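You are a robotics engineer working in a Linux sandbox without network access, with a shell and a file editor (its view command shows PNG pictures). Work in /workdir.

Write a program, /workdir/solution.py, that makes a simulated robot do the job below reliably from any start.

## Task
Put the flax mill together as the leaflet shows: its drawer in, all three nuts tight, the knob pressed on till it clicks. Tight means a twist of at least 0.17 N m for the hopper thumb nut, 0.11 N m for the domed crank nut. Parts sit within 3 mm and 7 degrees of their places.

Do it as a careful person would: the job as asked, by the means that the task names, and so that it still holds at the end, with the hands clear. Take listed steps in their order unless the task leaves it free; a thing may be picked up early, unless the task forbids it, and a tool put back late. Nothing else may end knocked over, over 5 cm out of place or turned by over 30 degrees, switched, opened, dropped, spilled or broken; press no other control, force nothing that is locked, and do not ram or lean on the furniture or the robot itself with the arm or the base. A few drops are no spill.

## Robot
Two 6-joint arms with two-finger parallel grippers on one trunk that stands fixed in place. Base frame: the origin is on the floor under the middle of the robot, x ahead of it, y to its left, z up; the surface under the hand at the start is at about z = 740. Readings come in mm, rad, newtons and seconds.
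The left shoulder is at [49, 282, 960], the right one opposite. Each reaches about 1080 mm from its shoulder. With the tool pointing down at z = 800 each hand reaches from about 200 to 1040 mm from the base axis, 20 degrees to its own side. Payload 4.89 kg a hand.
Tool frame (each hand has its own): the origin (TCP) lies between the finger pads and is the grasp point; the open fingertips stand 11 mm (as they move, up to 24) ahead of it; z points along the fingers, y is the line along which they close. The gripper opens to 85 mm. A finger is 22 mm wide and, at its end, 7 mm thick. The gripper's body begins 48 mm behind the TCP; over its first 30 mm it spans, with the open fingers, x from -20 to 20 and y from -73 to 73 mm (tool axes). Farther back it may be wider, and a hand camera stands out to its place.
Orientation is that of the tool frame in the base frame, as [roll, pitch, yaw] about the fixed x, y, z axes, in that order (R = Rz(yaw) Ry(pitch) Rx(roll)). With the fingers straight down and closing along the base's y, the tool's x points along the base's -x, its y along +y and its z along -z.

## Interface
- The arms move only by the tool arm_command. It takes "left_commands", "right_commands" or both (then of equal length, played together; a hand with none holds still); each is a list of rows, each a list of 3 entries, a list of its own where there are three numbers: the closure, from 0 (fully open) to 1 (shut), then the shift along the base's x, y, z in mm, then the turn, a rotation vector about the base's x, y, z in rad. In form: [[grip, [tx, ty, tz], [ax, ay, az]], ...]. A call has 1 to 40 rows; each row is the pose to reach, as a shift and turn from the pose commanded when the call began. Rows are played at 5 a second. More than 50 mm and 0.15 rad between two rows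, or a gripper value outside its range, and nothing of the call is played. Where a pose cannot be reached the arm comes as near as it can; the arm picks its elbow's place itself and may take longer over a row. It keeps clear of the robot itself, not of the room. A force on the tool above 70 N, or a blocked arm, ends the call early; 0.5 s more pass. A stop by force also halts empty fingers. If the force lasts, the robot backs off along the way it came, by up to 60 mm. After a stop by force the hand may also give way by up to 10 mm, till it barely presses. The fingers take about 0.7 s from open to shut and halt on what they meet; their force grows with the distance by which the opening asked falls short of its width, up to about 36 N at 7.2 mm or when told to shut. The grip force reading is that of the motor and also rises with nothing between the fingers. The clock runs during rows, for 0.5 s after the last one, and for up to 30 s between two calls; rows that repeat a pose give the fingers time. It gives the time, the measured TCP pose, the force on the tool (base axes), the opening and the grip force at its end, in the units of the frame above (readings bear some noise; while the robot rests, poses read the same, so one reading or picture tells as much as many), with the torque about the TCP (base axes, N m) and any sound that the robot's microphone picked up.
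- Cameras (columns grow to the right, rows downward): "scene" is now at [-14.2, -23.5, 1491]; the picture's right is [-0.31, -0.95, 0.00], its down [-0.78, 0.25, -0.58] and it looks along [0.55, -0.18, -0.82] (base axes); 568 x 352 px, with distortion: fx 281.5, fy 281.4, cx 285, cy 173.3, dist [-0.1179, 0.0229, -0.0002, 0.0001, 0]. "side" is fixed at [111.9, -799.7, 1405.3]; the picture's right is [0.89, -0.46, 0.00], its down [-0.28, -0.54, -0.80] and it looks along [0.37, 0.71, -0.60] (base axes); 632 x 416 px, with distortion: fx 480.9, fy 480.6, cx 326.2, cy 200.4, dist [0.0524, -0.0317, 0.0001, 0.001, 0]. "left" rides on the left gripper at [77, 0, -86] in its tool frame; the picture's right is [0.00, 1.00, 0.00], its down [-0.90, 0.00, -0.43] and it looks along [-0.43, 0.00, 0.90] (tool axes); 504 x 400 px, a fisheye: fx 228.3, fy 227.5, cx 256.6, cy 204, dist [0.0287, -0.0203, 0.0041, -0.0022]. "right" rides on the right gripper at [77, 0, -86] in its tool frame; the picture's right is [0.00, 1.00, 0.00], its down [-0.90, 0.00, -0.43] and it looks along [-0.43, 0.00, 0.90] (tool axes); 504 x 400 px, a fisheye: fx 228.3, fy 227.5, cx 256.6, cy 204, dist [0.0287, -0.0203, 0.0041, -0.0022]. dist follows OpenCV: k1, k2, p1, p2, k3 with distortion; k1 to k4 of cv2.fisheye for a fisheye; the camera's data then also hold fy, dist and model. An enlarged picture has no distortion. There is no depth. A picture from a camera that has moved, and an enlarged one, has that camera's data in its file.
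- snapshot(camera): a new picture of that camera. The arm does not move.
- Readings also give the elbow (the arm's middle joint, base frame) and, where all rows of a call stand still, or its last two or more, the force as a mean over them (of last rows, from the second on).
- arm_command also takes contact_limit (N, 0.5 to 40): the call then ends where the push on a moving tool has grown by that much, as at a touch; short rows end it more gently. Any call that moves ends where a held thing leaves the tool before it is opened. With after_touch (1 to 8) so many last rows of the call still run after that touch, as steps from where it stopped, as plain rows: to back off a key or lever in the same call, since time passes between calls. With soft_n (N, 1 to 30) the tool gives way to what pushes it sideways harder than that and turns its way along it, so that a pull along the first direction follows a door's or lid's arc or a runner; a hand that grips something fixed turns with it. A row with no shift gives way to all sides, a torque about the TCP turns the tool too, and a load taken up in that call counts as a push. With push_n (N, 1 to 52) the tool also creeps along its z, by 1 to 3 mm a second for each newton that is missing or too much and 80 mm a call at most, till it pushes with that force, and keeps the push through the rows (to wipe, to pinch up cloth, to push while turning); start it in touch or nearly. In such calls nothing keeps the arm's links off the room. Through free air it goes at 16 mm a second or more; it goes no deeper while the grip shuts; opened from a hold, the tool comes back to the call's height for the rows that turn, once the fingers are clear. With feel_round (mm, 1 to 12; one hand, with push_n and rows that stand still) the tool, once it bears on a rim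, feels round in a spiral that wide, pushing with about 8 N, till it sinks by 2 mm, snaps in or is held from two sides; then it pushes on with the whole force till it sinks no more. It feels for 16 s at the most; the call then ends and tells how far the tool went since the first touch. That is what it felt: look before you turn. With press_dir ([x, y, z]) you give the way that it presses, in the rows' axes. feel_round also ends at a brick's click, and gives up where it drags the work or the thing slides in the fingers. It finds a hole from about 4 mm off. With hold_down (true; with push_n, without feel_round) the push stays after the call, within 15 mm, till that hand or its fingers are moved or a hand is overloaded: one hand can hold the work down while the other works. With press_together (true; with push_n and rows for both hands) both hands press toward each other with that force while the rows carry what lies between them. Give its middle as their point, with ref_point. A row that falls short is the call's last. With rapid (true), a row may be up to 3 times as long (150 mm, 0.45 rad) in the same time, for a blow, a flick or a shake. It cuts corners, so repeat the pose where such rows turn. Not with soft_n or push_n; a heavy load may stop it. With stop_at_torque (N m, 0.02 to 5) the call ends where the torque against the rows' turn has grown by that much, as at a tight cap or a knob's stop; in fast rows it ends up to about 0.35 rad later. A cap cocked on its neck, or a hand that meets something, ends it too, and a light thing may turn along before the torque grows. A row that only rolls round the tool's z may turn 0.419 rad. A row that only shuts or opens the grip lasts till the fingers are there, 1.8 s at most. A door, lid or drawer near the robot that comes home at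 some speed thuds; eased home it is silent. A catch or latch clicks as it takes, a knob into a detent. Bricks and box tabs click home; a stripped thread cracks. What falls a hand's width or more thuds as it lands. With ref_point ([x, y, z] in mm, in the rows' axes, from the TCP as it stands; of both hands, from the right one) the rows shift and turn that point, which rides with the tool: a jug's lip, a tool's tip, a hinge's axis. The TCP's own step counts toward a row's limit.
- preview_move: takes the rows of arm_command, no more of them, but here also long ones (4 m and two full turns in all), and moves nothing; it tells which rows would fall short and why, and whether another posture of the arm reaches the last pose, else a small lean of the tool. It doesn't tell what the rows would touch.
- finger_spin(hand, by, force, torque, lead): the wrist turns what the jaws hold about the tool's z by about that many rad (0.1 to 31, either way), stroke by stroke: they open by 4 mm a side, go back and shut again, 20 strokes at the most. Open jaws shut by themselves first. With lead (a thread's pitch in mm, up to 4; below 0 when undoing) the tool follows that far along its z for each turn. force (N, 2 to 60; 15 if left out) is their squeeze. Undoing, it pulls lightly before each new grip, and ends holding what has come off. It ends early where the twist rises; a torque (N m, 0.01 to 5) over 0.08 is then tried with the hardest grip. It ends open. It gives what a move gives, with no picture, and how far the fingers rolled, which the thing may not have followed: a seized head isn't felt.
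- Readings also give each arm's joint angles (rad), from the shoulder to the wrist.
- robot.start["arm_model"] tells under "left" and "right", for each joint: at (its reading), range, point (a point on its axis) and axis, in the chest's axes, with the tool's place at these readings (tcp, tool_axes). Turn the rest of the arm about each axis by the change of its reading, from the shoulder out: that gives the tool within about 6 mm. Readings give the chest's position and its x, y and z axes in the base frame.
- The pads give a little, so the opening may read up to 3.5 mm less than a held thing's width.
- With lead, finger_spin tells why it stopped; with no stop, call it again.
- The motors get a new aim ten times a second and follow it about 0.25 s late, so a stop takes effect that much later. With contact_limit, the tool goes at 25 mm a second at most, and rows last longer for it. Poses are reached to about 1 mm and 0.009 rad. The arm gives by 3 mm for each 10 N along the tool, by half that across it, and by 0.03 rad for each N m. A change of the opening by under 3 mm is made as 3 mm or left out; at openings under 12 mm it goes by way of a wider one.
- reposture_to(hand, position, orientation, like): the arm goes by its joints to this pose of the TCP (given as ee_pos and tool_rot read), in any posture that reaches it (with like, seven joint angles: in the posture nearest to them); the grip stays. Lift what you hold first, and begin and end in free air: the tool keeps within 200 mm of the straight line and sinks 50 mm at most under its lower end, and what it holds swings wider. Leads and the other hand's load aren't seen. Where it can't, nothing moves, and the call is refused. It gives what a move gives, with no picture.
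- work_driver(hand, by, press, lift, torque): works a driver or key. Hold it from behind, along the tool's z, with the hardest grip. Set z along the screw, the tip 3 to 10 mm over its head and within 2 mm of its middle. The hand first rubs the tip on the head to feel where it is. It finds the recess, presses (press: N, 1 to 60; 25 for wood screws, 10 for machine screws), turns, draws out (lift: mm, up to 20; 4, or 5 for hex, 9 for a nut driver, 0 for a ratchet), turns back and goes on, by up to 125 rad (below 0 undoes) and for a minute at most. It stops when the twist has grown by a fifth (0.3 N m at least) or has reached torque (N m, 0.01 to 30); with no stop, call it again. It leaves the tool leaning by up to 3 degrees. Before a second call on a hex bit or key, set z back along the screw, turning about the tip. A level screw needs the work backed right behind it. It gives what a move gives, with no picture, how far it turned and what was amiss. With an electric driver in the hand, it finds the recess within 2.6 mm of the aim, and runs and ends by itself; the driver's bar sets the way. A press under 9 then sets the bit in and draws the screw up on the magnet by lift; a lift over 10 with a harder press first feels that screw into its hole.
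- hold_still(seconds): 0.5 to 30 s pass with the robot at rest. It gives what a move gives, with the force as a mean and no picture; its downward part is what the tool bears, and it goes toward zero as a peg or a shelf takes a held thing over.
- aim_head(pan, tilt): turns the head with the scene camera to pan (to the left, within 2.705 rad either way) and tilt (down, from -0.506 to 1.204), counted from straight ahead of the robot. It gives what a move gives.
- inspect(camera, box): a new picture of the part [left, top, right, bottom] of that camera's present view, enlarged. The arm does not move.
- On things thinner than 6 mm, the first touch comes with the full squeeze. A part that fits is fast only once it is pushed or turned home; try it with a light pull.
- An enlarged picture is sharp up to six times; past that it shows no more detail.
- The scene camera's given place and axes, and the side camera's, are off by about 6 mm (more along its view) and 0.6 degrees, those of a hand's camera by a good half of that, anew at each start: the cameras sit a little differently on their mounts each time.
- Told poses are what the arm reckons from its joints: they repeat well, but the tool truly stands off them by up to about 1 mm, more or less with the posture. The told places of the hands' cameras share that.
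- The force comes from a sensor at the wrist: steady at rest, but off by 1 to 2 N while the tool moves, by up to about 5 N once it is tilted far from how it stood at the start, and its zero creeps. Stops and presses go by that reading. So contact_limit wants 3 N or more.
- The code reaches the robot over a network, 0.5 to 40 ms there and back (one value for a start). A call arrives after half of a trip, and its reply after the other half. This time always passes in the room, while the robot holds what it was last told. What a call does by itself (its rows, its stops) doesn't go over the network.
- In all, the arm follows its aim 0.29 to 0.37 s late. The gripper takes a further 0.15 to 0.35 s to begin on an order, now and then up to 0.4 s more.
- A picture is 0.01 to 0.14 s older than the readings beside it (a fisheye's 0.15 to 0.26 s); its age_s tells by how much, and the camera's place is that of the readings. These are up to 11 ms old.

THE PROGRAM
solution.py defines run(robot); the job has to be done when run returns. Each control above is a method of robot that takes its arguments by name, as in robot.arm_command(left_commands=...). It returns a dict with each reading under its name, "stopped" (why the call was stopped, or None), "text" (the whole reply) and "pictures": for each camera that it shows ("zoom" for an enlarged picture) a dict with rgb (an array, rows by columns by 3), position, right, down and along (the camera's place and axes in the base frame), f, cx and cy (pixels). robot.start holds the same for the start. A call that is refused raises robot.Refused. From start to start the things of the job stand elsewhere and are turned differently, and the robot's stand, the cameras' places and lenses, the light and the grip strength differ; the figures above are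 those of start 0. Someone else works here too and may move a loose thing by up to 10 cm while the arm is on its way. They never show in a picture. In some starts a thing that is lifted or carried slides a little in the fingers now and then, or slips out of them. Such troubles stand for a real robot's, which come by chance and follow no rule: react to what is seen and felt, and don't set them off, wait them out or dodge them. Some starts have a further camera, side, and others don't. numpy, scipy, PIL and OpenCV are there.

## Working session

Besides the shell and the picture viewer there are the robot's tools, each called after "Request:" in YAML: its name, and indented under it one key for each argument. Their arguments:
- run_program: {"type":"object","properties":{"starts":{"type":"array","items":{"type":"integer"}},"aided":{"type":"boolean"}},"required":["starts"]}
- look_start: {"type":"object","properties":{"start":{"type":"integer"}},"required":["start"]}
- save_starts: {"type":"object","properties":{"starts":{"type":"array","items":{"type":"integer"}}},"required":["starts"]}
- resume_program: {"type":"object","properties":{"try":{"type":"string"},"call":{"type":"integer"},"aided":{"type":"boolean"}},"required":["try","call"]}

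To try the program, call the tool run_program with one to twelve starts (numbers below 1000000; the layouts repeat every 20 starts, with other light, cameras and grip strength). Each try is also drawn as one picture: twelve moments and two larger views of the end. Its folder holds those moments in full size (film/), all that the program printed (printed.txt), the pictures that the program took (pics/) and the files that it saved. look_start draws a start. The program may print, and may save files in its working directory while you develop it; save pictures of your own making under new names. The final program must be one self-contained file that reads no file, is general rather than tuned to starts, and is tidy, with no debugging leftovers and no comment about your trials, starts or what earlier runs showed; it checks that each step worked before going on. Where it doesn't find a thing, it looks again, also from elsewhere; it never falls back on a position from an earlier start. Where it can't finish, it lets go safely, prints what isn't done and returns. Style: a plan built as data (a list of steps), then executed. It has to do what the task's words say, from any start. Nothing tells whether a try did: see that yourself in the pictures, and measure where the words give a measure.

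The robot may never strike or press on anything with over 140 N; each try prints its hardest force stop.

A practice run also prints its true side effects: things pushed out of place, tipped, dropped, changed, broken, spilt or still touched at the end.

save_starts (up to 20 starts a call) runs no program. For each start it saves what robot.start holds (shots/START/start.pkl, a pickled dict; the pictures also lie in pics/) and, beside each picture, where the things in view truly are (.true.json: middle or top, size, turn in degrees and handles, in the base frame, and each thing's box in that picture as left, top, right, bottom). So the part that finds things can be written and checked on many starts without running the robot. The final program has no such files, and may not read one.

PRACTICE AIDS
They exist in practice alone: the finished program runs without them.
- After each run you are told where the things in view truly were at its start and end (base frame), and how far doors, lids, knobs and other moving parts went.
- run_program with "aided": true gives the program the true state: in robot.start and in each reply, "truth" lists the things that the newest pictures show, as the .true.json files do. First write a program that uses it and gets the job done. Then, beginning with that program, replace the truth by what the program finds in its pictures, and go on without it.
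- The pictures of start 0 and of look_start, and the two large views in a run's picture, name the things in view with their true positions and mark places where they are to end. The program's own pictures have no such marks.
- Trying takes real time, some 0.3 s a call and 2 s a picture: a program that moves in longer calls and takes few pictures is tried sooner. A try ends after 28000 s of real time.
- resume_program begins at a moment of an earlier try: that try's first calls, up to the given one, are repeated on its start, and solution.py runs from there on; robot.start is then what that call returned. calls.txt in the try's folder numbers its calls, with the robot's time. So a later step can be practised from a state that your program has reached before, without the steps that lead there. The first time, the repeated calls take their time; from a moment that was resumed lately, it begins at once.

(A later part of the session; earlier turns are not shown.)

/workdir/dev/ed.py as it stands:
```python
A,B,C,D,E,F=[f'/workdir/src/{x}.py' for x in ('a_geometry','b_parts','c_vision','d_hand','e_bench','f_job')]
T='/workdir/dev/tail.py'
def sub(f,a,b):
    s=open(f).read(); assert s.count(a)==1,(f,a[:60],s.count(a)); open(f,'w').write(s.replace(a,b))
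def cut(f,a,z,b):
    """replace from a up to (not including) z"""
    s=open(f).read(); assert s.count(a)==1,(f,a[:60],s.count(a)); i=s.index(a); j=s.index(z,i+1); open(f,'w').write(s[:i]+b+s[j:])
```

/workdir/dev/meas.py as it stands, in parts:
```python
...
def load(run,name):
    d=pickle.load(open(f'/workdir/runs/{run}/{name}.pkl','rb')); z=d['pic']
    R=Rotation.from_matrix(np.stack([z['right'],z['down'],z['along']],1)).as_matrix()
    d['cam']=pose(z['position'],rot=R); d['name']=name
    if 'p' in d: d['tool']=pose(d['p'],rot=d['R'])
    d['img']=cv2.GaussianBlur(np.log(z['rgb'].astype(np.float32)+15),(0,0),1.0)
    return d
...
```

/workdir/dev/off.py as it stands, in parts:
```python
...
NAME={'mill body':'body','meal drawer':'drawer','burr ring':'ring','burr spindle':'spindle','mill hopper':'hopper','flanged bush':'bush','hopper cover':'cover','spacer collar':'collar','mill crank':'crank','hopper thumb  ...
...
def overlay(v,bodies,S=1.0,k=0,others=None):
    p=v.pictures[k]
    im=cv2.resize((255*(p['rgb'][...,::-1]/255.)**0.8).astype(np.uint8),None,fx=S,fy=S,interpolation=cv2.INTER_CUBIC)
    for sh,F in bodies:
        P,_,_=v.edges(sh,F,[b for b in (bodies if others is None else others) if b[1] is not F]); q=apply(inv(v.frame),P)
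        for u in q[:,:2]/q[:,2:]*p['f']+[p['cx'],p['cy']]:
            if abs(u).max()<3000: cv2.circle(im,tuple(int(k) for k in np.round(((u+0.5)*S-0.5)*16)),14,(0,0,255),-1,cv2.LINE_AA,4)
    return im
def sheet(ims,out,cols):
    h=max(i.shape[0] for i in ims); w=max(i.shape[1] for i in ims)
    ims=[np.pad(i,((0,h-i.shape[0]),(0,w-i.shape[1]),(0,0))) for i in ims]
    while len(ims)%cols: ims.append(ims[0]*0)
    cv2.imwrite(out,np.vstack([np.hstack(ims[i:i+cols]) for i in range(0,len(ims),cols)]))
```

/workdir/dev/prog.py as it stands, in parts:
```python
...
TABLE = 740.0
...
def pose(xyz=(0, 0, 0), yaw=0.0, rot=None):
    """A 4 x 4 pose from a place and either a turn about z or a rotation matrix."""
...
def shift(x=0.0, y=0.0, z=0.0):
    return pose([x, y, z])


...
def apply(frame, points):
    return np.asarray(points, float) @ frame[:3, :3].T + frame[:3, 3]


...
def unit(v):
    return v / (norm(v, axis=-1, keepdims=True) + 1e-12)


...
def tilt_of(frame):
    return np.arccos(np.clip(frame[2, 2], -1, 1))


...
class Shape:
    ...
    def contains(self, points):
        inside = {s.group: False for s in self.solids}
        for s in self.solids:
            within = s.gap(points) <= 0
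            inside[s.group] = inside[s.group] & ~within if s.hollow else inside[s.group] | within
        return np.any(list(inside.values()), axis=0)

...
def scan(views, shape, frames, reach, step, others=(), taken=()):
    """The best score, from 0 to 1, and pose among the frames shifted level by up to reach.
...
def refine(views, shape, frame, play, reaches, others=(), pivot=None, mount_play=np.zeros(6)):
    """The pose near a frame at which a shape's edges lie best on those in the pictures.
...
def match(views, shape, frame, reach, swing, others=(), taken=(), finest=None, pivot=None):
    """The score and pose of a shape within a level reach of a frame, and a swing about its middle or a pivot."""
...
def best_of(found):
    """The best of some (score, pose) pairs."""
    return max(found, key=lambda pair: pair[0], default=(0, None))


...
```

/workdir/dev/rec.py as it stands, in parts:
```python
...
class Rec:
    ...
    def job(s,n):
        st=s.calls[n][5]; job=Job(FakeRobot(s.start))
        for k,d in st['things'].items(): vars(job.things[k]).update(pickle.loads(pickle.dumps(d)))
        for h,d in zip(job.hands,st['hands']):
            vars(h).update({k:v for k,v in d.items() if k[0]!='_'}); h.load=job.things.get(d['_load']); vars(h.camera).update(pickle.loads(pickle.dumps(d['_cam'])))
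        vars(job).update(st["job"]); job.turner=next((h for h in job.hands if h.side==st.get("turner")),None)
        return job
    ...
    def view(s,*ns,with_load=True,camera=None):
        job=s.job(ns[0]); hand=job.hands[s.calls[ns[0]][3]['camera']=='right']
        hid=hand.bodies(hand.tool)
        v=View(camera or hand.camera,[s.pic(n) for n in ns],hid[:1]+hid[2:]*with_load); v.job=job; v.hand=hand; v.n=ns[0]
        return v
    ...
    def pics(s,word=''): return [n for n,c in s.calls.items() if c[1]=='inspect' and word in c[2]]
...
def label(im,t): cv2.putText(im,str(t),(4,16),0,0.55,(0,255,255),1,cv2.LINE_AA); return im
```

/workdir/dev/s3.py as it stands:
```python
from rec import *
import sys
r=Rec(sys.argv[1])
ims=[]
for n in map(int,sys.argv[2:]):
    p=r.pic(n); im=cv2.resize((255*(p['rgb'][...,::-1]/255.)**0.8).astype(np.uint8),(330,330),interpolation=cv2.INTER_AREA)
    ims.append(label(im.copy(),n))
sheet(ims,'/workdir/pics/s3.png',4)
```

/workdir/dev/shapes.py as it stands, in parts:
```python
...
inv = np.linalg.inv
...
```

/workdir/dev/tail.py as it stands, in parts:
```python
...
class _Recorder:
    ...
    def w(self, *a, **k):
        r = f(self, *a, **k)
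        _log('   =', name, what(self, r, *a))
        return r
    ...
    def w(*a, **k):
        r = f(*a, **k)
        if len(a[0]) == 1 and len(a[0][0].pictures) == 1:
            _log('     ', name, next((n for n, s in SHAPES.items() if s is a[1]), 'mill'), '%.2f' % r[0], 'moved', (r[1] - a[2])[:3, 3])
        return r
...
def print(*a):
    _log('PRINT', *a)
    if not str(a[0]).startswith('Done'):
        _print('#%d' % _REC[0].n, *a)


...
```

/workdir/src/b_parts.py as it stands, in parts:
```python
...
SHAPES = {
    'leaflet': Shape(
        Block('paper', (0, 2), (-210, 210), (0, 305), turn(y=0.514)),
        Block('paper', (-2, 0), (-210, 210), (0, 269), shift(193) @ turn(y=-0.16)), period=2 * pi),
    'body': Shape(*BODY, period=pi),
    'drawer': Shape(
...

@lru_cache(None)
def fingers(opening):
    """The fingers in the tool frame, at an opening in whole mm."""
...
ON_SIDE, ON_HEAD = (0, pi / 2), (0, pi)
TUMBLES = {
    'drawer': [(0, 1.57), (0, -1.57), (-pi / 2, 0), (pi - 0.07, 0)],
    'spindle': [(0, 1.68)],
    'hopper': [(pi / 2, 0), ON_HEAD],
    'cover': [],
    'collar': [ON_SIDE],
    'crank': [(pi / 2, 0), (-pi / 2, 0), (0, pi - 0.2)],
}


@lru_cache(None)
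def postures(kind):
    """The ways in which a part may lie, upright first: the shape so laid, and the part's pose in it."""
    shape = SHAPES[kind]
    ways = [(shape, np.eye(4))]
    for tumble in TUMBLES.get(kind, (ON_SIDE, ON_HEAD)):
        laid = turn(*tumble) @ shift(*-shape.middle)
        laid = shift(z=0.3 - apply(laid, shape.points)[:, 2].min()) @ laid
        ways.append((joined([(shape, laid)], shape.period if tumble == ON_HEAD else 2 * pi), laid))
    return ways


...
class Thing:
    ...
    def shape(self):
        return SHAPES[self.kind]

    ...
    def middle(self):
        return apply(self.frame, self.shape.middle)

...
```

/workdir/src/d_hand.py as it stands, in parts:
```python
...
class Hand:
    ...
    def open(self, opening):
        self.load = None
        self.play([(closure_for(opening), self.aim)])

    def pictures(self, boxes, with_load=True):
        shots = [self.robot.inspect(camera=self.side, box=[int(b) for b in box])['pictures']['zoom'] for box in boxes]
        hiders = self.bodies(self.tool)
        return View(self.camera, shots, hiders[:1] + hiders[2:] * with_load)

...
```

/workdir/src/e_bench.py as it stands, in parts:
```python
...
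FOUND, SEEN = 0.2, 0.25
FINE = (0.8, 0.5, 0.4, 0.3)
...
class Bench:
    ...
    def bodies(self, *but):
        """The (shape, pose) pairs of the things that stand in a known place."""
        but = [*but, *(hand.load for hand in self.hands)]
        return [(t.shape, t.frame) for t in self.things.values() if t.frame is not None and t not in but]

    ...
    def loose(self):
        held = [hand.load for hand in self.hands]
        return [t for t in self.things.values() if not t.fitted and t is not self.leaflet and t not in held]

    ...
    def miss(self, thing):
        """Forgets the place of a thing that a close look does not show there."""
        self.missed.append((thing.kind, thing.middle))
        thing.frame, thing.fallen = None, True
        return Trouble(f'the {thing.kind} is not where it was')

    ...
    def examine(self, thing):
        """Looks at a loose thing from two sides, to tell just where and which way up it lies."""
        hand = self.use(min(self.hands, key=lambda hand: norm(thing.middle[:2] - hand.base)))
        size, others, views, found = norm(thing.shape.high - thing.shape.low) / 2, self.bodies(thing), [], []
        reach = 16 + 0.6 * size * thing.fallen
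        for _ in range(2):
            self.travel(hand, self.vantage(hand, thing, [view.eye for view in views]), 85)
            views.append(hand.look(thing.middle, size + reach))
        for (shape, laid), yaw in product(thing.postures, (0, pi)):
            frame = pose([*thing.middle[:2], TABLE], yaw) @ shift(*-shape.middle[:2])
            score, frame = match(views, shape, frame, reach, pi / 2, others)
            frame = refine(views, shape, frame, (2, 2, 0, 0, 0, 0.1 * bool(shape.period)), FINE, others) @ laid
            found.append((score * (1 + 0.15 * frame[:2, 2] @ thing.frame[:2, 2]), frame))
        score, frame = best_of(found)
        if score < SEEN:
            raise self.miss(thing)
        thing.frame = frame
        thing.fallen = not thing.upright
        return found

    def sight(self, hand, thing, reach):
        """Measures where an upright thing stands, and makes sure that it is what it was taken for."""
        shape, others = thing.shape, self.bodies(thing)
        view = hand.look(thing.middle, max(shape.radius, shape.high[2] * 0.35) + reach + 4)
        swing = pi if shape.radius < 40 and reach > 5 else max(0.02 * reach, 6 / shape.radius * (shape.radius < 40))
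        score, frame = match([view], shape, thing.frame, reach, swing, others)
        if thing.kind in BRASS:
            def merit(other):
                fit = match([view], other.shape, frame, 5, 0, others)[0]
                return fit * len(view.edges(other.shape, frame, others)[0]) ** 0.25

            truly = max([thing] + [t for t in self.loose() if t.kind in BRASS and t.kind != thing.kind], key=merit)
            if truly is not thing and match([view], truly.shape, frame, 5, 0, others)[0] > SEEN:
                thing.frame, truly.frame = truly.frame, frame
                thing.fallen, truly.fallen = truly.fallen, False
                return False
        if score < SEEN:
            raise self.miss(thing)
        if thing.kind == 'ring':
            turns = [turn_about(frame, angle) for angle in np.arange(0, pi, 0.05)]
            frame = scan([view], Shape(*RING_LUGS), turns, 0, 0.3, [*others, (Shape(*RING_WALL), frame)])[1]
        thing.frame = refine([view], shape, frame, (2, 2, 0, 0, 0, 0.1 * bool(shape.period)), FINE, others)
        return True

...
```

```bash
cd /workdir/dev && cat > g6.py <<'E'
"""collect the examine pairs of the runs"""
from rec import *
cases=[]
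for d in sorted(glob.glob('/workdir/runs/0*')):
    if os.path.basename(d)[:3] not in sys.argv[1:] : continue
    r=Rec(os.path.basename(d)); ns=[n for n in r.pics('examine')]
    for a,b in zip(ns[::2],ns[1::2]):
        vs=[r.view(a),r.view(b)]; job=vs[0].job; ray=vs[0].pictures[0]
        def off(t):
            q=apply(inv(vs[0].frame),t.middle); return norm(q[:2]/q[2]*ray['f']+[ray['cx'],ray['cy']]-np.array(ray['rgb'].shape[1::-1])/2) if q[2]>0 else 1e9
        t=min([t for t in job.loose() if t.frame is not None],key=off)
        if not t.fallen: continue
        tr=[x for n in (a,b) for x in r.calls[n][4]['truth'] if NAME.get(x['name'])==t.kind]
        tr=min(tr,key=lambda x:norm(x['centre']-t.middle)) if tr else None
        name=next(n for n,x in job.things.items() if x is t)
        cases.append((os.path.basename(d),a,b,name,tr and tr['tilt'],tr and tr['centre'],tr and round(norm(tr['centre']-t.middle))))
        print(cases[-1])
pickle.dump(cases,open('cases.pkl','wb'))
E
python3 g6.py 027 028 029 | awk '{printf "%s | ", $0} NR%2==0{print ""}' | sed "s/'//g; s/_start/:/g" | cut -c1-200
```

```text
(027:19, 174, 176, hopper, 0, [522.0, 323.0, 766.0], 2) | (027:20, 75, 77, drawer, 0, [443.0, 158.0, 761.0], 1) | 
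(027:20, 109, 111, drawer, 0, [395.0, 213.0, 761.0], 1) | (027:20, 259, 261, second thumb nut, 0, [522.0, 24.0, 747.0], 1) | 
(027:22, 322, 324, domed nut, 90, [368.0, -155.0, 752.0], 1) | (027:22, 335, 337, domed nut, 180, [360.0, -160.0, 749.0], 0) | 
(027:22, 348, 350, domed nut, 90, [359.0, -157.0, 752.0], 5) | (027:22, 361, 363, domed nut, 180, [361.0, -161.0, 749.0], 1) | 
(027:22, 430, 432, domed nut, 180, [402.0, -42.0, 749.0], 2) | (027:22, 443, 445, domed nut, 90, [399.0, -44.0, 752.0], 5) | 
(027:22, 457, 459, domed nut, 180, [400.0, -40.0, 749.0], 0) | (027:22, 526, 528, domed nut, 180, [402.0, -42.0, 749.0], 3) | 
(027:22, 539, 541, domed nut, 90, [400.0, -45.0, 752.0], 6) | (027:22, 553, 555, domed nut, 180, [400.0, -40.0, 749.0], 0) | 
(027:22, 566, 568, domed nut, 90, [398.0, -46.0, 752.0], 7) | (027:22, 603, 605, domed nut, 0, [454.0, -147.0, 749.0], 1) | 
(027:25, 100, 102, drawer, 0, [332.0, 231.0, 761.0], 13) | (027:25, 216, 218, ring, 0, [321.0, 59.0, 751.0], 1) | 
(027:25, 419, 421, cover, 0, [393.0, -219.0, 744.0], 1) | (027:26, 232, 234, cover, 0, [580.0, -249.0, 744.0], 1) | 
(027:28, 139, 141, drawer, 0, [339.0, 121.0, 761.0], 1) | (027:28, 202, 204, drawer, 0, [340.0, 120.0, 761.0], 1) | 
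(027:30, 298, 300, crank, 0, [328.0, 37.0, 752.0], 1) | (027:9, 104, 106, ring, 0, [761.0, 202.0, 751.0], 5) | 
(027:9, 178, 180, hopper, 0, [677.0, 326.0, 766.0], 2) | (027:9, 221, 223, hopper, 0, [673.0, 306.0, 766.0], 1) | 
(029:11, 74, 76, domed nut, 90, [625.0, -361.0, 752.0], 0) | (029:11, 87, 89, domed nut, 180, [619.0, -360.0, 749.0], 2) | 
(029:11, 100, 102, domed nut, 90, [622.0, -357.0, 752.0], 4) | (029:11, 113, 115, domed nut, 0, [620.0, -359.0, 749.0], 1) | 
(029:11, 155, 157, domed nut, 180, [617.0, -292.0, 749.0], 2) | (029:11, 169, 171, domed nut, 88, [613.0, -297.0, 752.0], 8) | 
(029:11, 182, 184, domed nut, 0, [620.0, -301.0, 749.0], 1) | (029:11, 240, 242, thumb nut, 0, [442.0, 50.0, 747.0], 1) | 
(029:11, 298, 300, bush, 70, [643.0, 30.0, 750.0], 3) | (029:11, 325, 327, bush, 70, [643.0, 30.0, 750.0], 5) | 
(029:11, 352, 354, bush, 70, [643.0, 30.0, 750.0], 329) | (029:11, 379, 381, bush, 70, [643.0, 30.0, 750.0], 329) | 
(029:11, 423, 425, knob, 0, [425.0, -375.0, 756.0], 1) | (029:11, 481, 483, collar, 158, [645.0, 318.0, 750.0], 5) | 
(029:11, 508, 510, collar, 158, [645.0, 318.0, 750.0], 521) | (029:11, 541, 543, collar, 158, [645.0, 318.0, 750.0], 521) | 
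(029:11, 574, 576, collar, 158, [645.0, 318.0, 750.0], 519) | (029:11, 624, 626, cover, 0, [481.0, -179.0, 744.0], 1) | 
(029:11, 682, 684, ring, 0, [550.0, -71.0, 751.0], 1) | (029:11, 740, 742, spindle, 96, [701.0, 207.0, 748.0], 6) | 
(029:11, 754, 756, spindle, 0, [680.0, 222.0, 792.0], 0) | (029:11, 812, 814, crank, 0, [719.0, -251.0, 752.0], 1) | 
(029:11, 870, 872, hopper, 0, [702.0, 463.0, 766.0], 0) | (029:11, 927, 929, drawer, 175, [483.0, 255.0, 759.0], 5) | 
(029:11, 959, 961, drawer, 175, [482.0, 255.0, 759.0], 5) | (029:12, 79, 81, domed nut, 180, [268.0, -130.0, 749.0], 0) | 
(029:12, 93, 95, domed nut, 90, [362.0, -142.0, 752.0], 3) | (029:12, 106, 108, domed nut, 0, [360.0, -140.0, 749.0], 1) | 
(029:12, 164, 166, thumb nut, 180, [321.0, 335.0, 747.0], 1) | (029:12, 179, 181, thumb nut, 180, [360.0, 447.0, 747.0], 14) | 
(029:12, 192, 194, thumb nut, 180, [361.0, 449.0, 747.0], 12) | (029:12, 205, 207, thumb nut, 180, [360.0, 446.0, 747.0], 15) | 
(029:12, 218, 220, thumb nut, 180, [367.0, 448.0, 747.0], 15) | (029:12, 231, 233, thumb nut, 180, [356.0, 460.0, 747.0], 7) | 
(029:12, 244, 246, thumb nut, 180, [355.0, 459.0, 747.0], 8) | (029:12, 258, 260, thumb nut, 180, [360.0, 447.0, 747.0], 14) | 
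(029:12, 294, 296, thumb nut, 180, [345.0, 458.0, 747.0], 1) | (029:12, 307, 309, thumb nut, 180, [356.0, 460.0, 747.0], 7) | 
(029:12, 320, 322, thumb nut, 180, [360.0, 444.0, 747.0], 17) | (029:12, 334, 336, thumb nut, 180, [360.0, 447.0, 747.0], 14) | 
(029:12, 347, 349, thumb nut, 180, [358.0, 456.0, 747.0], 7) | (029:12, 361, 363, thumb nut, 180, [360.0, 448.0, 747.0], 13) | 
(029:12, 374, 376, thumb nut, 180, [358.0, 460.0, 747.0], 6) | (029:12, 388, 390, thumb nut, 180, [359.0, 445.0, 747.0], 16) | 
(029:12, 424, 426, thumb nut, 0, [518.0, -212.0, 747.0], 2) | (029:12, 481, 483, bush, 70, [626.0, 103.0, 750.0], 2) | 
(029:12, 508, 510, bush, 70, [626.0, 103.0, 750.0], 3) | (029:12, 535, 537, bush, 70, [626.0, 103.0, 750.0], 436) | 
(029:12, 548, 550, bush, 70, [626.0, 103.0, 750.0], 445) | (029:12, 575, 577, bush, 70, [626.0, 103.0, 750.0], 442) | 
(029:12, 620, 622, knob, 180, [420.0, -225.0, 756.0], 2) | (029:12, 674, 676, knob, 77, [422.0, -221.0, 753.0], 1) | 
(029:12, 688, 690, knob, 0, [422.0, -222.0, 756.0], 3) | (029:12, 746, 748, collar, 180, [370.0, -117.0, 745.0], 1) | 
(029:12, 805, 807, cover, None, None, None) | (029:12, 863, 865, ring, None, None, None) | 
(029:12, 878, 880, ring, None, None, None) | (029:12, 897, 899, spindle, None, None, None) | 
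(029:12, 912, 914, spindle, None, None, None) | (029:12, 955, 957, spindle, None, None, None) | 
(029:12, 983, 985, spindle, None, None, None) | (029:12, 1011, 1013, spindle, None, None, None) | 
(029:12, 1024, 1026, spindle, None, None, None) | (029:12, 1083, 1085, crank, None, None, None) | 
(029:12, 1141, 1143, hopper, None, None, None) | (029:12, 1198, 1200, drawer, None, None, None) | 
(029:13, 78, 80, domed nut, 0, [442.0, -230.0, 749.0], 1) | (029:13, 136, 138, thumb nut, 45, [690.0, 174.0, 749.0], 2) | 
(029:13, 163, 165, thumb nut, 45, [690.0, 174.0, 749.0], 2) | (029:13, 190, 192, thumb nut, 0, [400.0, -263.0, 747.0], 58) | 
(029:13, 217, 219, thumb nut, 0, [400.0, -263.0, 747.0], 58) | (029:13, 262, 264, bush, 180, [369.0, 97.0, 750.0], 326) | 
(029:13, 289, 291, bush, 180, [369.0, 97.0, 750.0], 2) | (029:13, 302, 304, bush, 90, [401.0, 57.0, 751.0], 3) | 
(029:13, 334, 336, bush, 90, [343.0, 146.0, 751.0], 347) | (029:13, 361, 363, bush, 90, [343.0, 146.0, 751.0], 3) | 
(029:13, 374, 376, bush, 0, [381.0, 100.0, 751.0], 1) | (029:13, 432, 434, knob, 76, [544.0, -364.0, 753.0], 4) | 
(029:13, 445, 447, knob, 0, [540.0, -365.0, 756.0], 4) | (029:13, 503, 505, collar, 90, [834.0, 565.0, 754.0], 241) | 
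(029:13, 531, 533, collar, 90, [834.0, 565.0, 754.0], 209) | (029:13, 559, 561, collar, 90, [834.0, 565.0, 754.0], 309) | 
(029:13, 587, 589, collar, 90, [834.0, 565.0, 754.0], 237) | (029:13, 632, 634, cover, 0, [377.0, -63.0, 744.0], 1) | 
(029:13, 690, 692, ring, 180, [394.0, 336.0, 751.0], 2) | (029:13, 703, 705, ring, 0, [409.0, 350.0, 751.0], 23) | 
(029:13, 760, 762, spindle, 95, [433.0, 271.0, 749.0], 5) | (029:13, 773, 775, spindle, 0, [441.0, 280.0, 792.0], 0) | 
(029:13, 831, 833, crank, 90, [704.0, -171.0, 750.0], 3) | (029:13, 844, 846, crank, 0, [702.0, -178.0, 752.0], 2) | 
(029:13, 902, 904, hopper, 0, [563.0, 426.0, 766.0], 2) | (029:13, 959, 961, drawer, 0, [627.0, 549.0, 761.0], 3) | 
(029:3, 78, 80, domed nut, 90, [389.0, -289.0, 752.0], 1) | (029:3, 92, 94, domed nut, 180, [380.0, -259.0, 749.0], 1) | 
(029:3, 105, 107, domed nut, 90, [440.0, -258.0, 752.0], 2) | (029:3, 120, 122, domed nut, 0, [440.0, -240.0, 749.0], 0) | 
(029:3, 177, 179, thumb nut, 180, [666.0, -125.0, 747.0], 1) | (029:3, 192, 194, thumb nut, 180, [679.0, -198.0, 747.0], 6) | 
(029:3, 205, 207, thumb nut, 180, [680.0, -192.0, 747.0], 9) | (029:3, 219, 221, thumb nut, 180, [699.0, -225.0, 747.0], 16) | 
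(029:3, 232, 234, thumb nut, 180, [699.0, -225.0, 747.0], 16) | (029:3, 245, 247, thumb nut, 180, [700.0, -208.0, 747.0], 13) | 
(029:3, 258, 260, thumb nut, None, None, None) | (029:3, 271, 273, thumb nut, 180, [700.0, -214.0, 747.0], 8) | 
(029:3, 307, 309, thumb nut, 180, [702.0, -226.0, 747.0], 2) | (029:3, 320, 322, thumb nut, 180, [700.0, -227.0, 747.0], 14) | 
(029:3, 333, 335, thumb nut, 180, [696.0, -226.0, 747.0], 15) | (029:3, 346, 348, thumb nut, 180, [697.0, -233.0, 747.0], 9) | 
(029:3, 359, 361, thumb nut, 180, [700.0, -225.0, 747.0], 16) | (029:3, 373, 375, thumb nut, 180, [701.0, -226.0, 747.0], 15) | 
(029:3, 386, 388, thumb nut, 180, [699.0, -225.0, 747.0], 16) | (029:3, 399, 401, thumb nut, 180, [693.0, -207.0, 747.0], 15) | 
(029:3, 436, 438, thumb nut, 180, [700.0, -224.0, 747.0], 2) | (029:3, 451, 453, thumb nut, 180, [700.0, -227.0, 747.0], 14) | 
(029:3, 464, 466, thumb nut, 180, [700.0, -216.0, 747.0], 7) | (029:3, 477, 479, thumb nut, 180, [700.0, -227.0, 747.0], 14) | 
(029:3, 490, 492, thumb nut, 180, [699.0, -218.0, 747.0], 6) | (029:3, 503, 505, thumb nut, 180, [700.0, -216.0, 747.0], 7) | 
(029:3, 517, 519, thumb nut, 180, [707.0, -229.0, 747.0], 14) | (029:3, 530, 532, thumb nut, 180, [700.0, -227.0, 747.0], 14) | 
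(029:3, 567, 569, thumb nut, 180, [707.0, -225.0, 747.0], 1) | (029:3, 580, 582, thumb nut, 180, [704.0, -229.0, 747.0], 13) | 
(029:3, 593, 595, thumb nut, 180, [694.0, -225.0, 747.0], 17) | (029:3, 606, 608, thumb nut, 180, [700.0, -216.0, 747.0], 7) | 
(029:3, 619, 621, thumb nut, 180, [695.0, -223.0, 747.0], 19) | (029:3, 632, 634, thumb nut, 180, [700.0, -227.0, 747.0], 14) | 
(029:3, 645, 647, thumb nut, 180, [701.0, -224.0, 747.0], 17) | (029:3, 658, 660, thumb nut, 180, [700.0, -225.0, 747.0], 16) | 
(029:3, 711, 713, bush, 70, [510.0, -286.0, 750.0], 7) | (029:3, 738, 740, bush, 70, [510.0, -286.0, 750.0], 1) | 
(029:3, 765, 767, bush, 70, [510.0, -286.0, 750.0], 85) | (029:3, 792, 794, bush, 70, [510.0, -286.0, 750.0], 85) | 
(029:3, 836, 838, knob, 136, [546.0, -288.0, 757.0], 3) | (029:3, 849, 851, knob, 76, [561.0, -297.0, 753.0], 5) | 
(029:3, 862, 864, knob, 0, [563.0, -303.0, 756.0], 4) | (029:3, 919, 921, collar, 180, [414.0, -404.0, 745.0], 2) | 
(029:3, 976, 978, cover, 0, [403.0, -162.0, 744.0], 1) | (029:3, 1033, 1035, ring, 180, [334.0, 176.0, 751.0], 1) | 
(029:3, 1047, 1049, ring, 0, [418.0, 352.0, 751.0], 19) | (029:3, 1105, 1107, spindle, 96, [699.0, -114.0, 748.0], 6) | 
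(029:3, 1120, 1122, spindle, 0, [700.0, -115.0, 792.0], 5) | (029:3, 1177, 1179, crank, 40, [408.0, -400.0, 756.0], 6) | 
(029:3, 1204, 1206, crank, 40, [408.0, -400.0, 756.0], 6) | (029:3, 1231, 1233, crank, 40, [408.0, -400.0, 756.0], 7) | 
(029:3, 1258, 1260, crank, 40, [408.0, -400.0, 756.0], 6) | (029:3, 1303, 1305, hopper, 0, [623.0, 104.0, 766.0], 2) | 
(029:3, 1360, 1362, drawer, 0, [460.0, 213.0, 761.0], 2) | 
```

```bash
cd /workdir/dev && cat off.py | head -40; cat > g7.py <<'E'
"""g7.py RUN a b name: overlay of all posture hypotheses"""
from rec import *
def setup(run,a,b,name):
    r=Rec(run); vs=[r.view(a),r.view(b)]; job=vs[0].job; t=job.things[name]
    it=iter(vs); job.use=lambda h:h; job.travel=lambda *a,**k:None; job.vantage=lambda *a:None
    for h in job.hands: h.look=lambda *a,**k:next(it)
    return job,t,vs
if __name__=='__main__':
    job,t,vs=setup(sys.argv[1],int(sys.argv[2]),int(sys.argv[3]),sys.argv[4])
    f=job.examine(t); f=sorted(f,key=lambda x:-x[0])[:2]
    ims=[label(cv2.resize(overlay(v,[(t.shape,x[1])],S=1.0),(400,400),interpolation=cv2.INTER_AREA),'%.2f t%.0f'%(x[0],np.degrees(tilt_of(x[1])))) for x in f for v in vs]
    sheet(ims,'/workdir/pics/g7.png',4)
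E
python3 g7.py 029_start11 959 961 drawer
```

```text
import sys,glob,pickle,time,json,os,types
sys.path.insert(0,'/workdir/dev')
src=''.join(open(f).read() for f in sorted(glob.glob('/workdir/'+os.environ.get('SRC','src')+'/[a-z]_*.py')))
prog=types.ModuleType('prog'); sys.modules['prog']=prog
exec(compile(src,'prog','exec'),prog.__dict__)
from prog import *
from layouts import layout
np.set_printoptions(precision=2,suppress=True,linewidth=170)
NAME={'mill body':'body','meal drawer':'drawer','burr ring':'ring','burr spindle':'spindle','mill hopper':'hopper','flanged bush':'bush','hopper cover':'cover','spacer collar':'collar','mill crank':'crank','hopper thumb nut':'thumb nut','domed crank nut':'domed nut','crank knob':'knob','leaflet':'leaflet'}
OFF={'crank':shift(-35.3),'drawer':shift(y=-32),'leaflet':turn(z=pi/2)@shift(-96.5)}
def tframe(t):
    k=NAME[t['name']]
    return k,pose(t['centre'][:2]+[t['foot_top_z'][0]],np.radians(t['yaw']))@OFF.get(k,np.eye(4))
def truth(s): return [tframe(t) for t in layout(s%20) if t['name'] in NAME]
def pview(cam,*files):
    ds=[pickle.load(open('/workdir/runs/'+f+'.pkl','rb')) for f in files]; d=ds[0]
    v=View(cam,[d['pic'] for d in ds],[(fingers(round(d.get('open',85))),pose(d['p'],rot=d['R']))]); v.d=d
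    return v
def overlay(v,bodies,S=1.0,k=0,others=None):
    p=v.pictures[k]
    im=cv2.resize((255*(p['rgb'][...,::-1]/255.)**0.8).astype(np.uint8),None,fx=S,fy=S,interpolation=cv2.INTER_CUBIC)
    for sh,F in bodies:
        P,_,_=v.edges(sh,F,[b for b in (bodies if others is None else others) if b[1] is not F]); q=apply(inv(v.frame),P)
        for u in q[:,:2]/q[:,2:]*p['f']+[p['cx'],p['cy']]:
            if abs(u).max()<3000: cv2.circle(im,tuple(int(k) for k in np.round(((u+0.5)*S-0.5)*16)),14,(0,0,255),-1,cv2.LINE_AA,4)
    return im
def sheet(ims,out,cols):
    h=max(i.shape[0] for i in ims); w=max(i.shape[1] for i in ims)
    ims=[np.pad(i,((0,h-i.shape[0]),(0,w-i.shape[1]),(0,0))) for i in ims]
    while len(ims)%cols: ims.append(ims[0]*0)
    cv2.imwrite(out,np.vstack([np.hstack(ims[i:i+cols]) for i in range(0,len(ims),cols)]))
```

View /workdir/pics/g7.png

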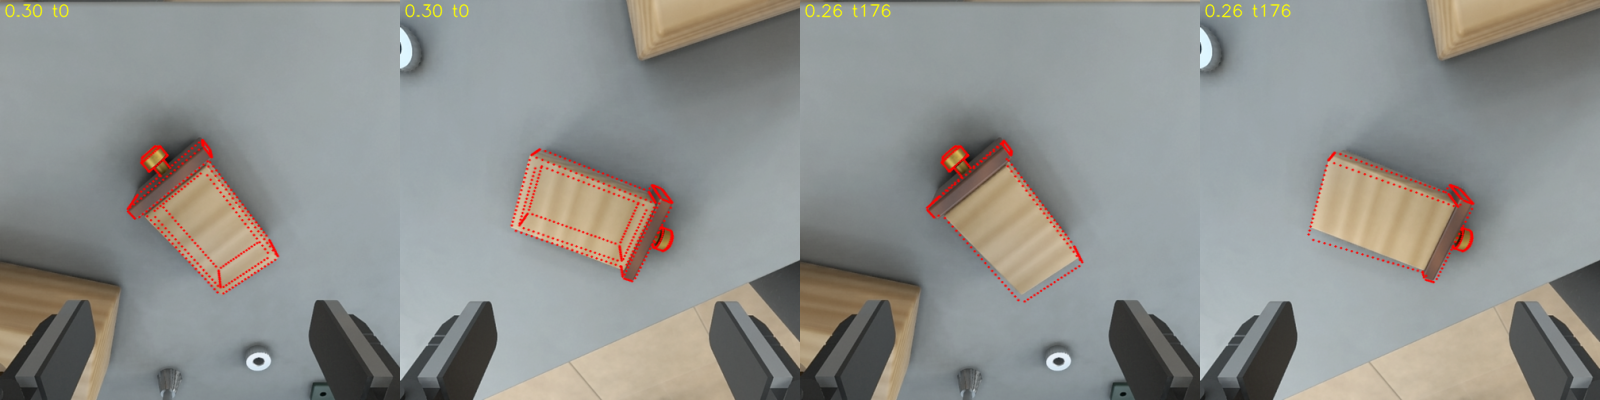

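```bash
cd /workdir/dev && cat > hull.py <<'E'
"""stable resting poses from the hull: steepest descent of the centre's height"""
from off import *
from scipy.spatial import ConvexHull
rng=np.random.default_rng(0)
for kind,sh in SHAPES.items():
    if kind in('leaflet','body'): continue
    P=rng.uniform(sh.low,sh.high,(200000,3)); P=P[sh.contains(P)]; com=P.mean(0)
    H=sh.points[ConvexHull(sh.points).vertices]-com
    U=unit(rng.normal(size=(1500,3)))   # up direction in the part's frame
    for step in np.geomspace(0.05,0.002,260):
        d=U@H.T; w=np.exp(-(d-d.min(1,keepdims=True))/0.05); c=(w@H)/w.sum(1,keepdims=True)
        g=c-(c*U).sum(1,keepdims=True)*U
        U=unit(U+step*g/(norm(g,axis=1,keepdims=True)+0.3))
    cl={}
    for u in U:
        t=round(np.degrees(np.arccos(u[2]))/2)*2
        az=0 if not sh.period or t<3 or t>177 else round(np.degrees(np.arctan2(u[1],u[0])%sh.period)/10)*10
        if kind=='spindle': az=0
        cl.setdefault((t,az),[]).append(u)
    print(kind,'com',com.round(1),[(k,round(len(v)/15)) for k,v in sorted(cl.items(),key=lambda x:-len(x[1])) if len(v)>12])
E
python3 hull.py
```

```text
drawer com [-0.1 29.1 16.5] [((0, 0), 35), ((176, 270), 27), ((90, 180), 15), ((90, 360), 13), ((90, 270), 4), ((90, 60), 2), ((90, 120), 2)]
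hopper com [ 0.4  0.1 18.4] [((0, 0), 30), ((90, 100), 24), ((90, 80), 22), ((180, 0), 12), ((90, 90), 5), ((136, 180), 1), ((136, 0), 1)]
cover com [ 0.  -0.   4.5] [((180, 0), 44), ((0, 0), 44), ((90, 0), 11)]
crank com [36.3  0.   5.1] [((0, 0), 25), ((90, 270), 10), ((90, 90), 10), ((112, 90), 9), ((112, 270), 8), ((168, 360), 3), ((168, 350), 2), ((168, 0), 1), ((168, 10), 1), ((168, 340), 1)]
ring com [-0.   0.   9.8] [((180, 0), 33), ((0, 0), 33), ((90, 140), 10), ((90, 40), 9), ((90, 30), 3), ((90, 20), 3), ((90, 150), 2), ((90, 160), 2), ((90, 10), 2), ((90, 170), 2), ((90, 0), 1), ((90, 180), 1)]
spindle com [-0.  -0.1 29.4] [((96, 0), 95), ((0, 0), 5)]
knob com [-0.   0.  19.2] [((78, 0), 37), ((90, 0), 29), ((118, 0), 15), ((180, 0), 13), ((0, 0), 5)]
collar com [ 0.  -0.   5.5] [((90, 0), 41), ((0, 0), 29), ((180, 0), 29)]
thumb nut com [0.  0.  8.4] [((90, 0), 36), ((180, 0), 30), ((46, 0), 26), ((0, 0), 8)]
bush com [-0.   0.  13.8] [((90, 0), 62), ((180, 0), 24), ((68, 0), 10), ((0, 0), 5)]
domed nut com [-0.  -0.   9.1] [((90, 0), 39), ((180, 0), 37), ((0, 0), 24)]
```

```bash
cd /workdir/dev && cp -r ../src ../src_v7_before && python3 - <<'E'
from ed import *
cut(B,"TUMBLES = {","@lru_cache(None)\ndef postures",'''TUMBLES = {
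    'drawer': [ON_SIDE, (0, -pi / 2), (-pi / 2, 0), (pi + 0.07, 0)],
    'ring': [ON_SIDE, ON_HEAD],
    'spindle': [(0, 1.68)],
    'hopper': [(pi / 2, 0), ON_HEAD],
    'thumb nut': [(0, 0.79), ON_SIDE, ON_HEAD],
    'bush': [(0, 1.21), ON_SIDE, ON_HEAD],
    'cover': [ON_SIDE],
    'collar': [ON_SIDE],
    'crank': [(pi / 2, 0), (-pi / 2, 0), (1.95, 0), (-1.95, 0), (0, pi + 0.2)],
    'domed nut': [ON_SIDE, ON_HEAD],
    'knob': [(0, 1.33), ON_SIDE, (0, 2.37), ON_HEAD],
}


''')
sub(B,"TUMBLES.get(kind, (ON_SIDE, ON_HEAD))","TUMBLES[kind]")
cut(E,"        for (shape, laid), yaw in product(thing.postures, (0, pi)):","    def sight(self",'''        step = max(0.3, size / 50)
        for (shape, laid), yaw in product(thing.postures, (0, pi)):
            frame = pose([*thing.middle[:2], TABLE], yaw) @ shift(*-shape.middle[:2])
            frame = match(views, shape, frame, reach, pi / 2, others)[1]
            level = refine(views, shape, frame, (2, 2, 0, 0, 0, 0.1 * bool(shape.period)), FINE, others) @ laid
            leaning = refine(views, thing.shape, level, (3, 3, 3, 0.3, 0.3, 0.1), (3, 3, 2, 2, 1.5, 1) + FINE, others,
                             shift(*apply(level, thing.shape.middle)))
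            for frame, weight in ((level, 1), (leaning, 0.75)):
                weight *= 1 + 0.15 * frame[:2, 2] @ thing.frame[:2, 2]
                found.append((weight * scan(views, thing.shape, [frame], 0, step, others)[0], frame))
        score, frame = best_of(found)
        if score < SEEN:
            raise self.miss(thing)
        thing.frame = frame
        thing.fallen = not thing.upright
        return found

''')
E
cat > g8.py <<'E'
"""examine on the collected cases"""
from g7 import *
from multiprocessing import Pool
cases=pickle.load(open('cases.pkl','rb'))
seen={}; keep=[]
for c in cases:
    k=(c[0],c[3],c[4],c[6] is not None and c[6]>40); seen[k]=seen.get(k,0)+1
    if seen[k]<=(2 if k[3] or c[4] is None else 1) and (len(sys.argv)<2 or any(a in c[3] for a in sys.argv[1:])): keep.append(c)
def one(c):
    job,t,vs=setup(*c[:4]); prog.SEEN=0; t0=time.time()
    f=job.examine(t); k=int(np.argmax([x[0] for x in f])); others=job.bodies(t)
    size=norm(t.shape.high-t.shape.low)/2
    per=[scan([v],t.shape,[t.frame],0,max(0.3,size/50),others)[0] for v in vs]
    rest=max([x[0] for x in f if abs(tilt_of(x[1])-tilt_of(t.frame))>0.5]+[0])
    false=c[6] is not None and c[6]>40
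    tl=np.degrees(tilt_of(t.frame)); ok=c[4] is not None and (abs(tl-c[4])<12 or t.kind in('collar','cover') and abs(180-tl-c[4])<12)
    return (t.kind,'FALSE' if false else '?' if c[4] is None else 'ok' if ok else 'WRONG','%s:%d'%(c[0][:3]+c[0][9:],c[1]),c[4],round(tl),'L'*(k%2),'%.2f'%f[k][0],'(%.2f %.2f) next %.2f'%(*per,rest),'%.0fs'%(time.time()-t0))
if __name__=='__main__':
    with Pool(2) as p: R=p.map(one,keep,1)
    pickle.dump(R,open('g8.pkl','wb'))
    for kind in sorted({r[0] for r in R}):
        rs=[r for r in R if r[0]==kind]
        print(kind,'OK:',' '.join('%s%s=%s'%(r[3],r[5],r[6][1:]) for r in sorted(rs,key=lambda r:r[3] or 0) if r[1]=='ok'),max(r[-1] for r in rs))
        for r in rs:
            if r[1]!='ok': print('    ',*r[1:-1])
E
time python3 g8.py
```

```text
Still running in the background as job /tmp/bash_jobs.1000/7b36a01204d9 (pid 15817).
```

```bash
cat /tmp/bash_jobs.1000/7b36a01204d9/stdout /tmp/bash_jobs.1000/7b36a01204d9/stderr
```

```text
bush OK: 0=.45 70=.31 70=.38 70=.41 90=.34 180=.36 9s
     FALSE 02911:352 70 0  0.25 (0.31 0.16) next 0.24
     FALSE 02911:379 70 180  0.25 (0.23 0.24) next 0.24
     FALSE 02912:535 70 180  0.30 (0.27 0.30) next 0.20
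     FALSE 02912:548 70 90  0.21 (0.19 0.15) next 0.18
     FALSE 02913:262 180 180  0.23 (0.23 0.22) next 0.22
     FALSE 02913:334 90 180  0.19 (0.21 0.15) next 0.17
     FALSE 0293:765 70 180  0.24 (0.23 0.22) next 0.23
     FALSE 0293:792 70 180  0.24 (0.23 0.22) next 0.22
collar OK: 158L=.31 180=.55 180=.52 3s
     FALSE 02911:508 158 90  0.19 (0.11 0.17) next 0.15
     FALSE 02911:541 158 90 L 0.32 (0.54 0.17) next 0.17
     FALSE 02913:503 90 90  0.31 (0.45 0.05) next 0.08
     FALSE 02913:531 90 90  0.32 (0.22 0.31) next 0.21
cover OK: 0=.55 0=.56 0=.55 0=.55 0=.55 9s
     ? 02912:805 None 0  0.55 (0.52 0.52) next 0.16
crank OK: 0=.44 0=.46 0=.40 90=.38 27s
     ? 02912:1083 None 0  0.43 (0.37 0.44) next 0.30
     WRONG 0293:1177 40 112  0.28 (0.27 0.25) next 0.28
domed nut OK: 0=.54 0=.45 0=.52 0=.45 0=.46 88=.46 90=.38 90=.38 90=.48 90=.40 180=.47 180=.45 180=.36 180=.47 3s
drawer OK: 0=.45 0=.43 0=.39 0=.37 0=.39 175=.44 40s
     ? 02912:1198 None 0  0.37 (0.37 0.35) next 0.31
hopper OK: 0=.46 0=.47 0=.44 0=.43 0=.44 31s
     ? 02912:1141 None 0  0.43 (0.40 0.41) next 0.20
knob OK: 0=.54 0=.54 0=.48 0=.61 76=.43 76=.43 77=.50 136=.44 180=.48 10s
ring OK: 0=.44 0=.45 0=.53 0=.43 0=.45 180=.41 180=.43 23s
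     ? 02912:863 None 180  0.49 (0.45 0.49) next 0.25
     ? 02912:878 None 0  0.47 (0.45 0.44) next 0.27
spindle OK: 0=.37 0=.37 0=.34 95=.43 96=.40 96=.35 7s
     ? 02912:897 None 96  0.34 (0.30 0.26) next 0.22
     ? 02912:912 None 0  0.33 (0.31 0.31) next 0.14
thumb nut OK: 0=.45 0=.43 0=.44 45=.39 180=.45 180=.48 7s
     FALSE 02913:190 0 45  0.26 (0.28 0.21) next 0.26
     FALSE 02913:217 0 45  0.26 (0.28 0.21) next 0.25
     ? 0293:258 None 180  0.49 (0.41 0.51) next 0.36

real	10m39.272s
user	20m41.507s
sys	0m0.692s
```

```bash
cd /workdir/dev && python3 g7.py 029_start3 1177 1179 crank && python3 s3.py 029_start13 503 533 559 190
```

```text
(no output)
```

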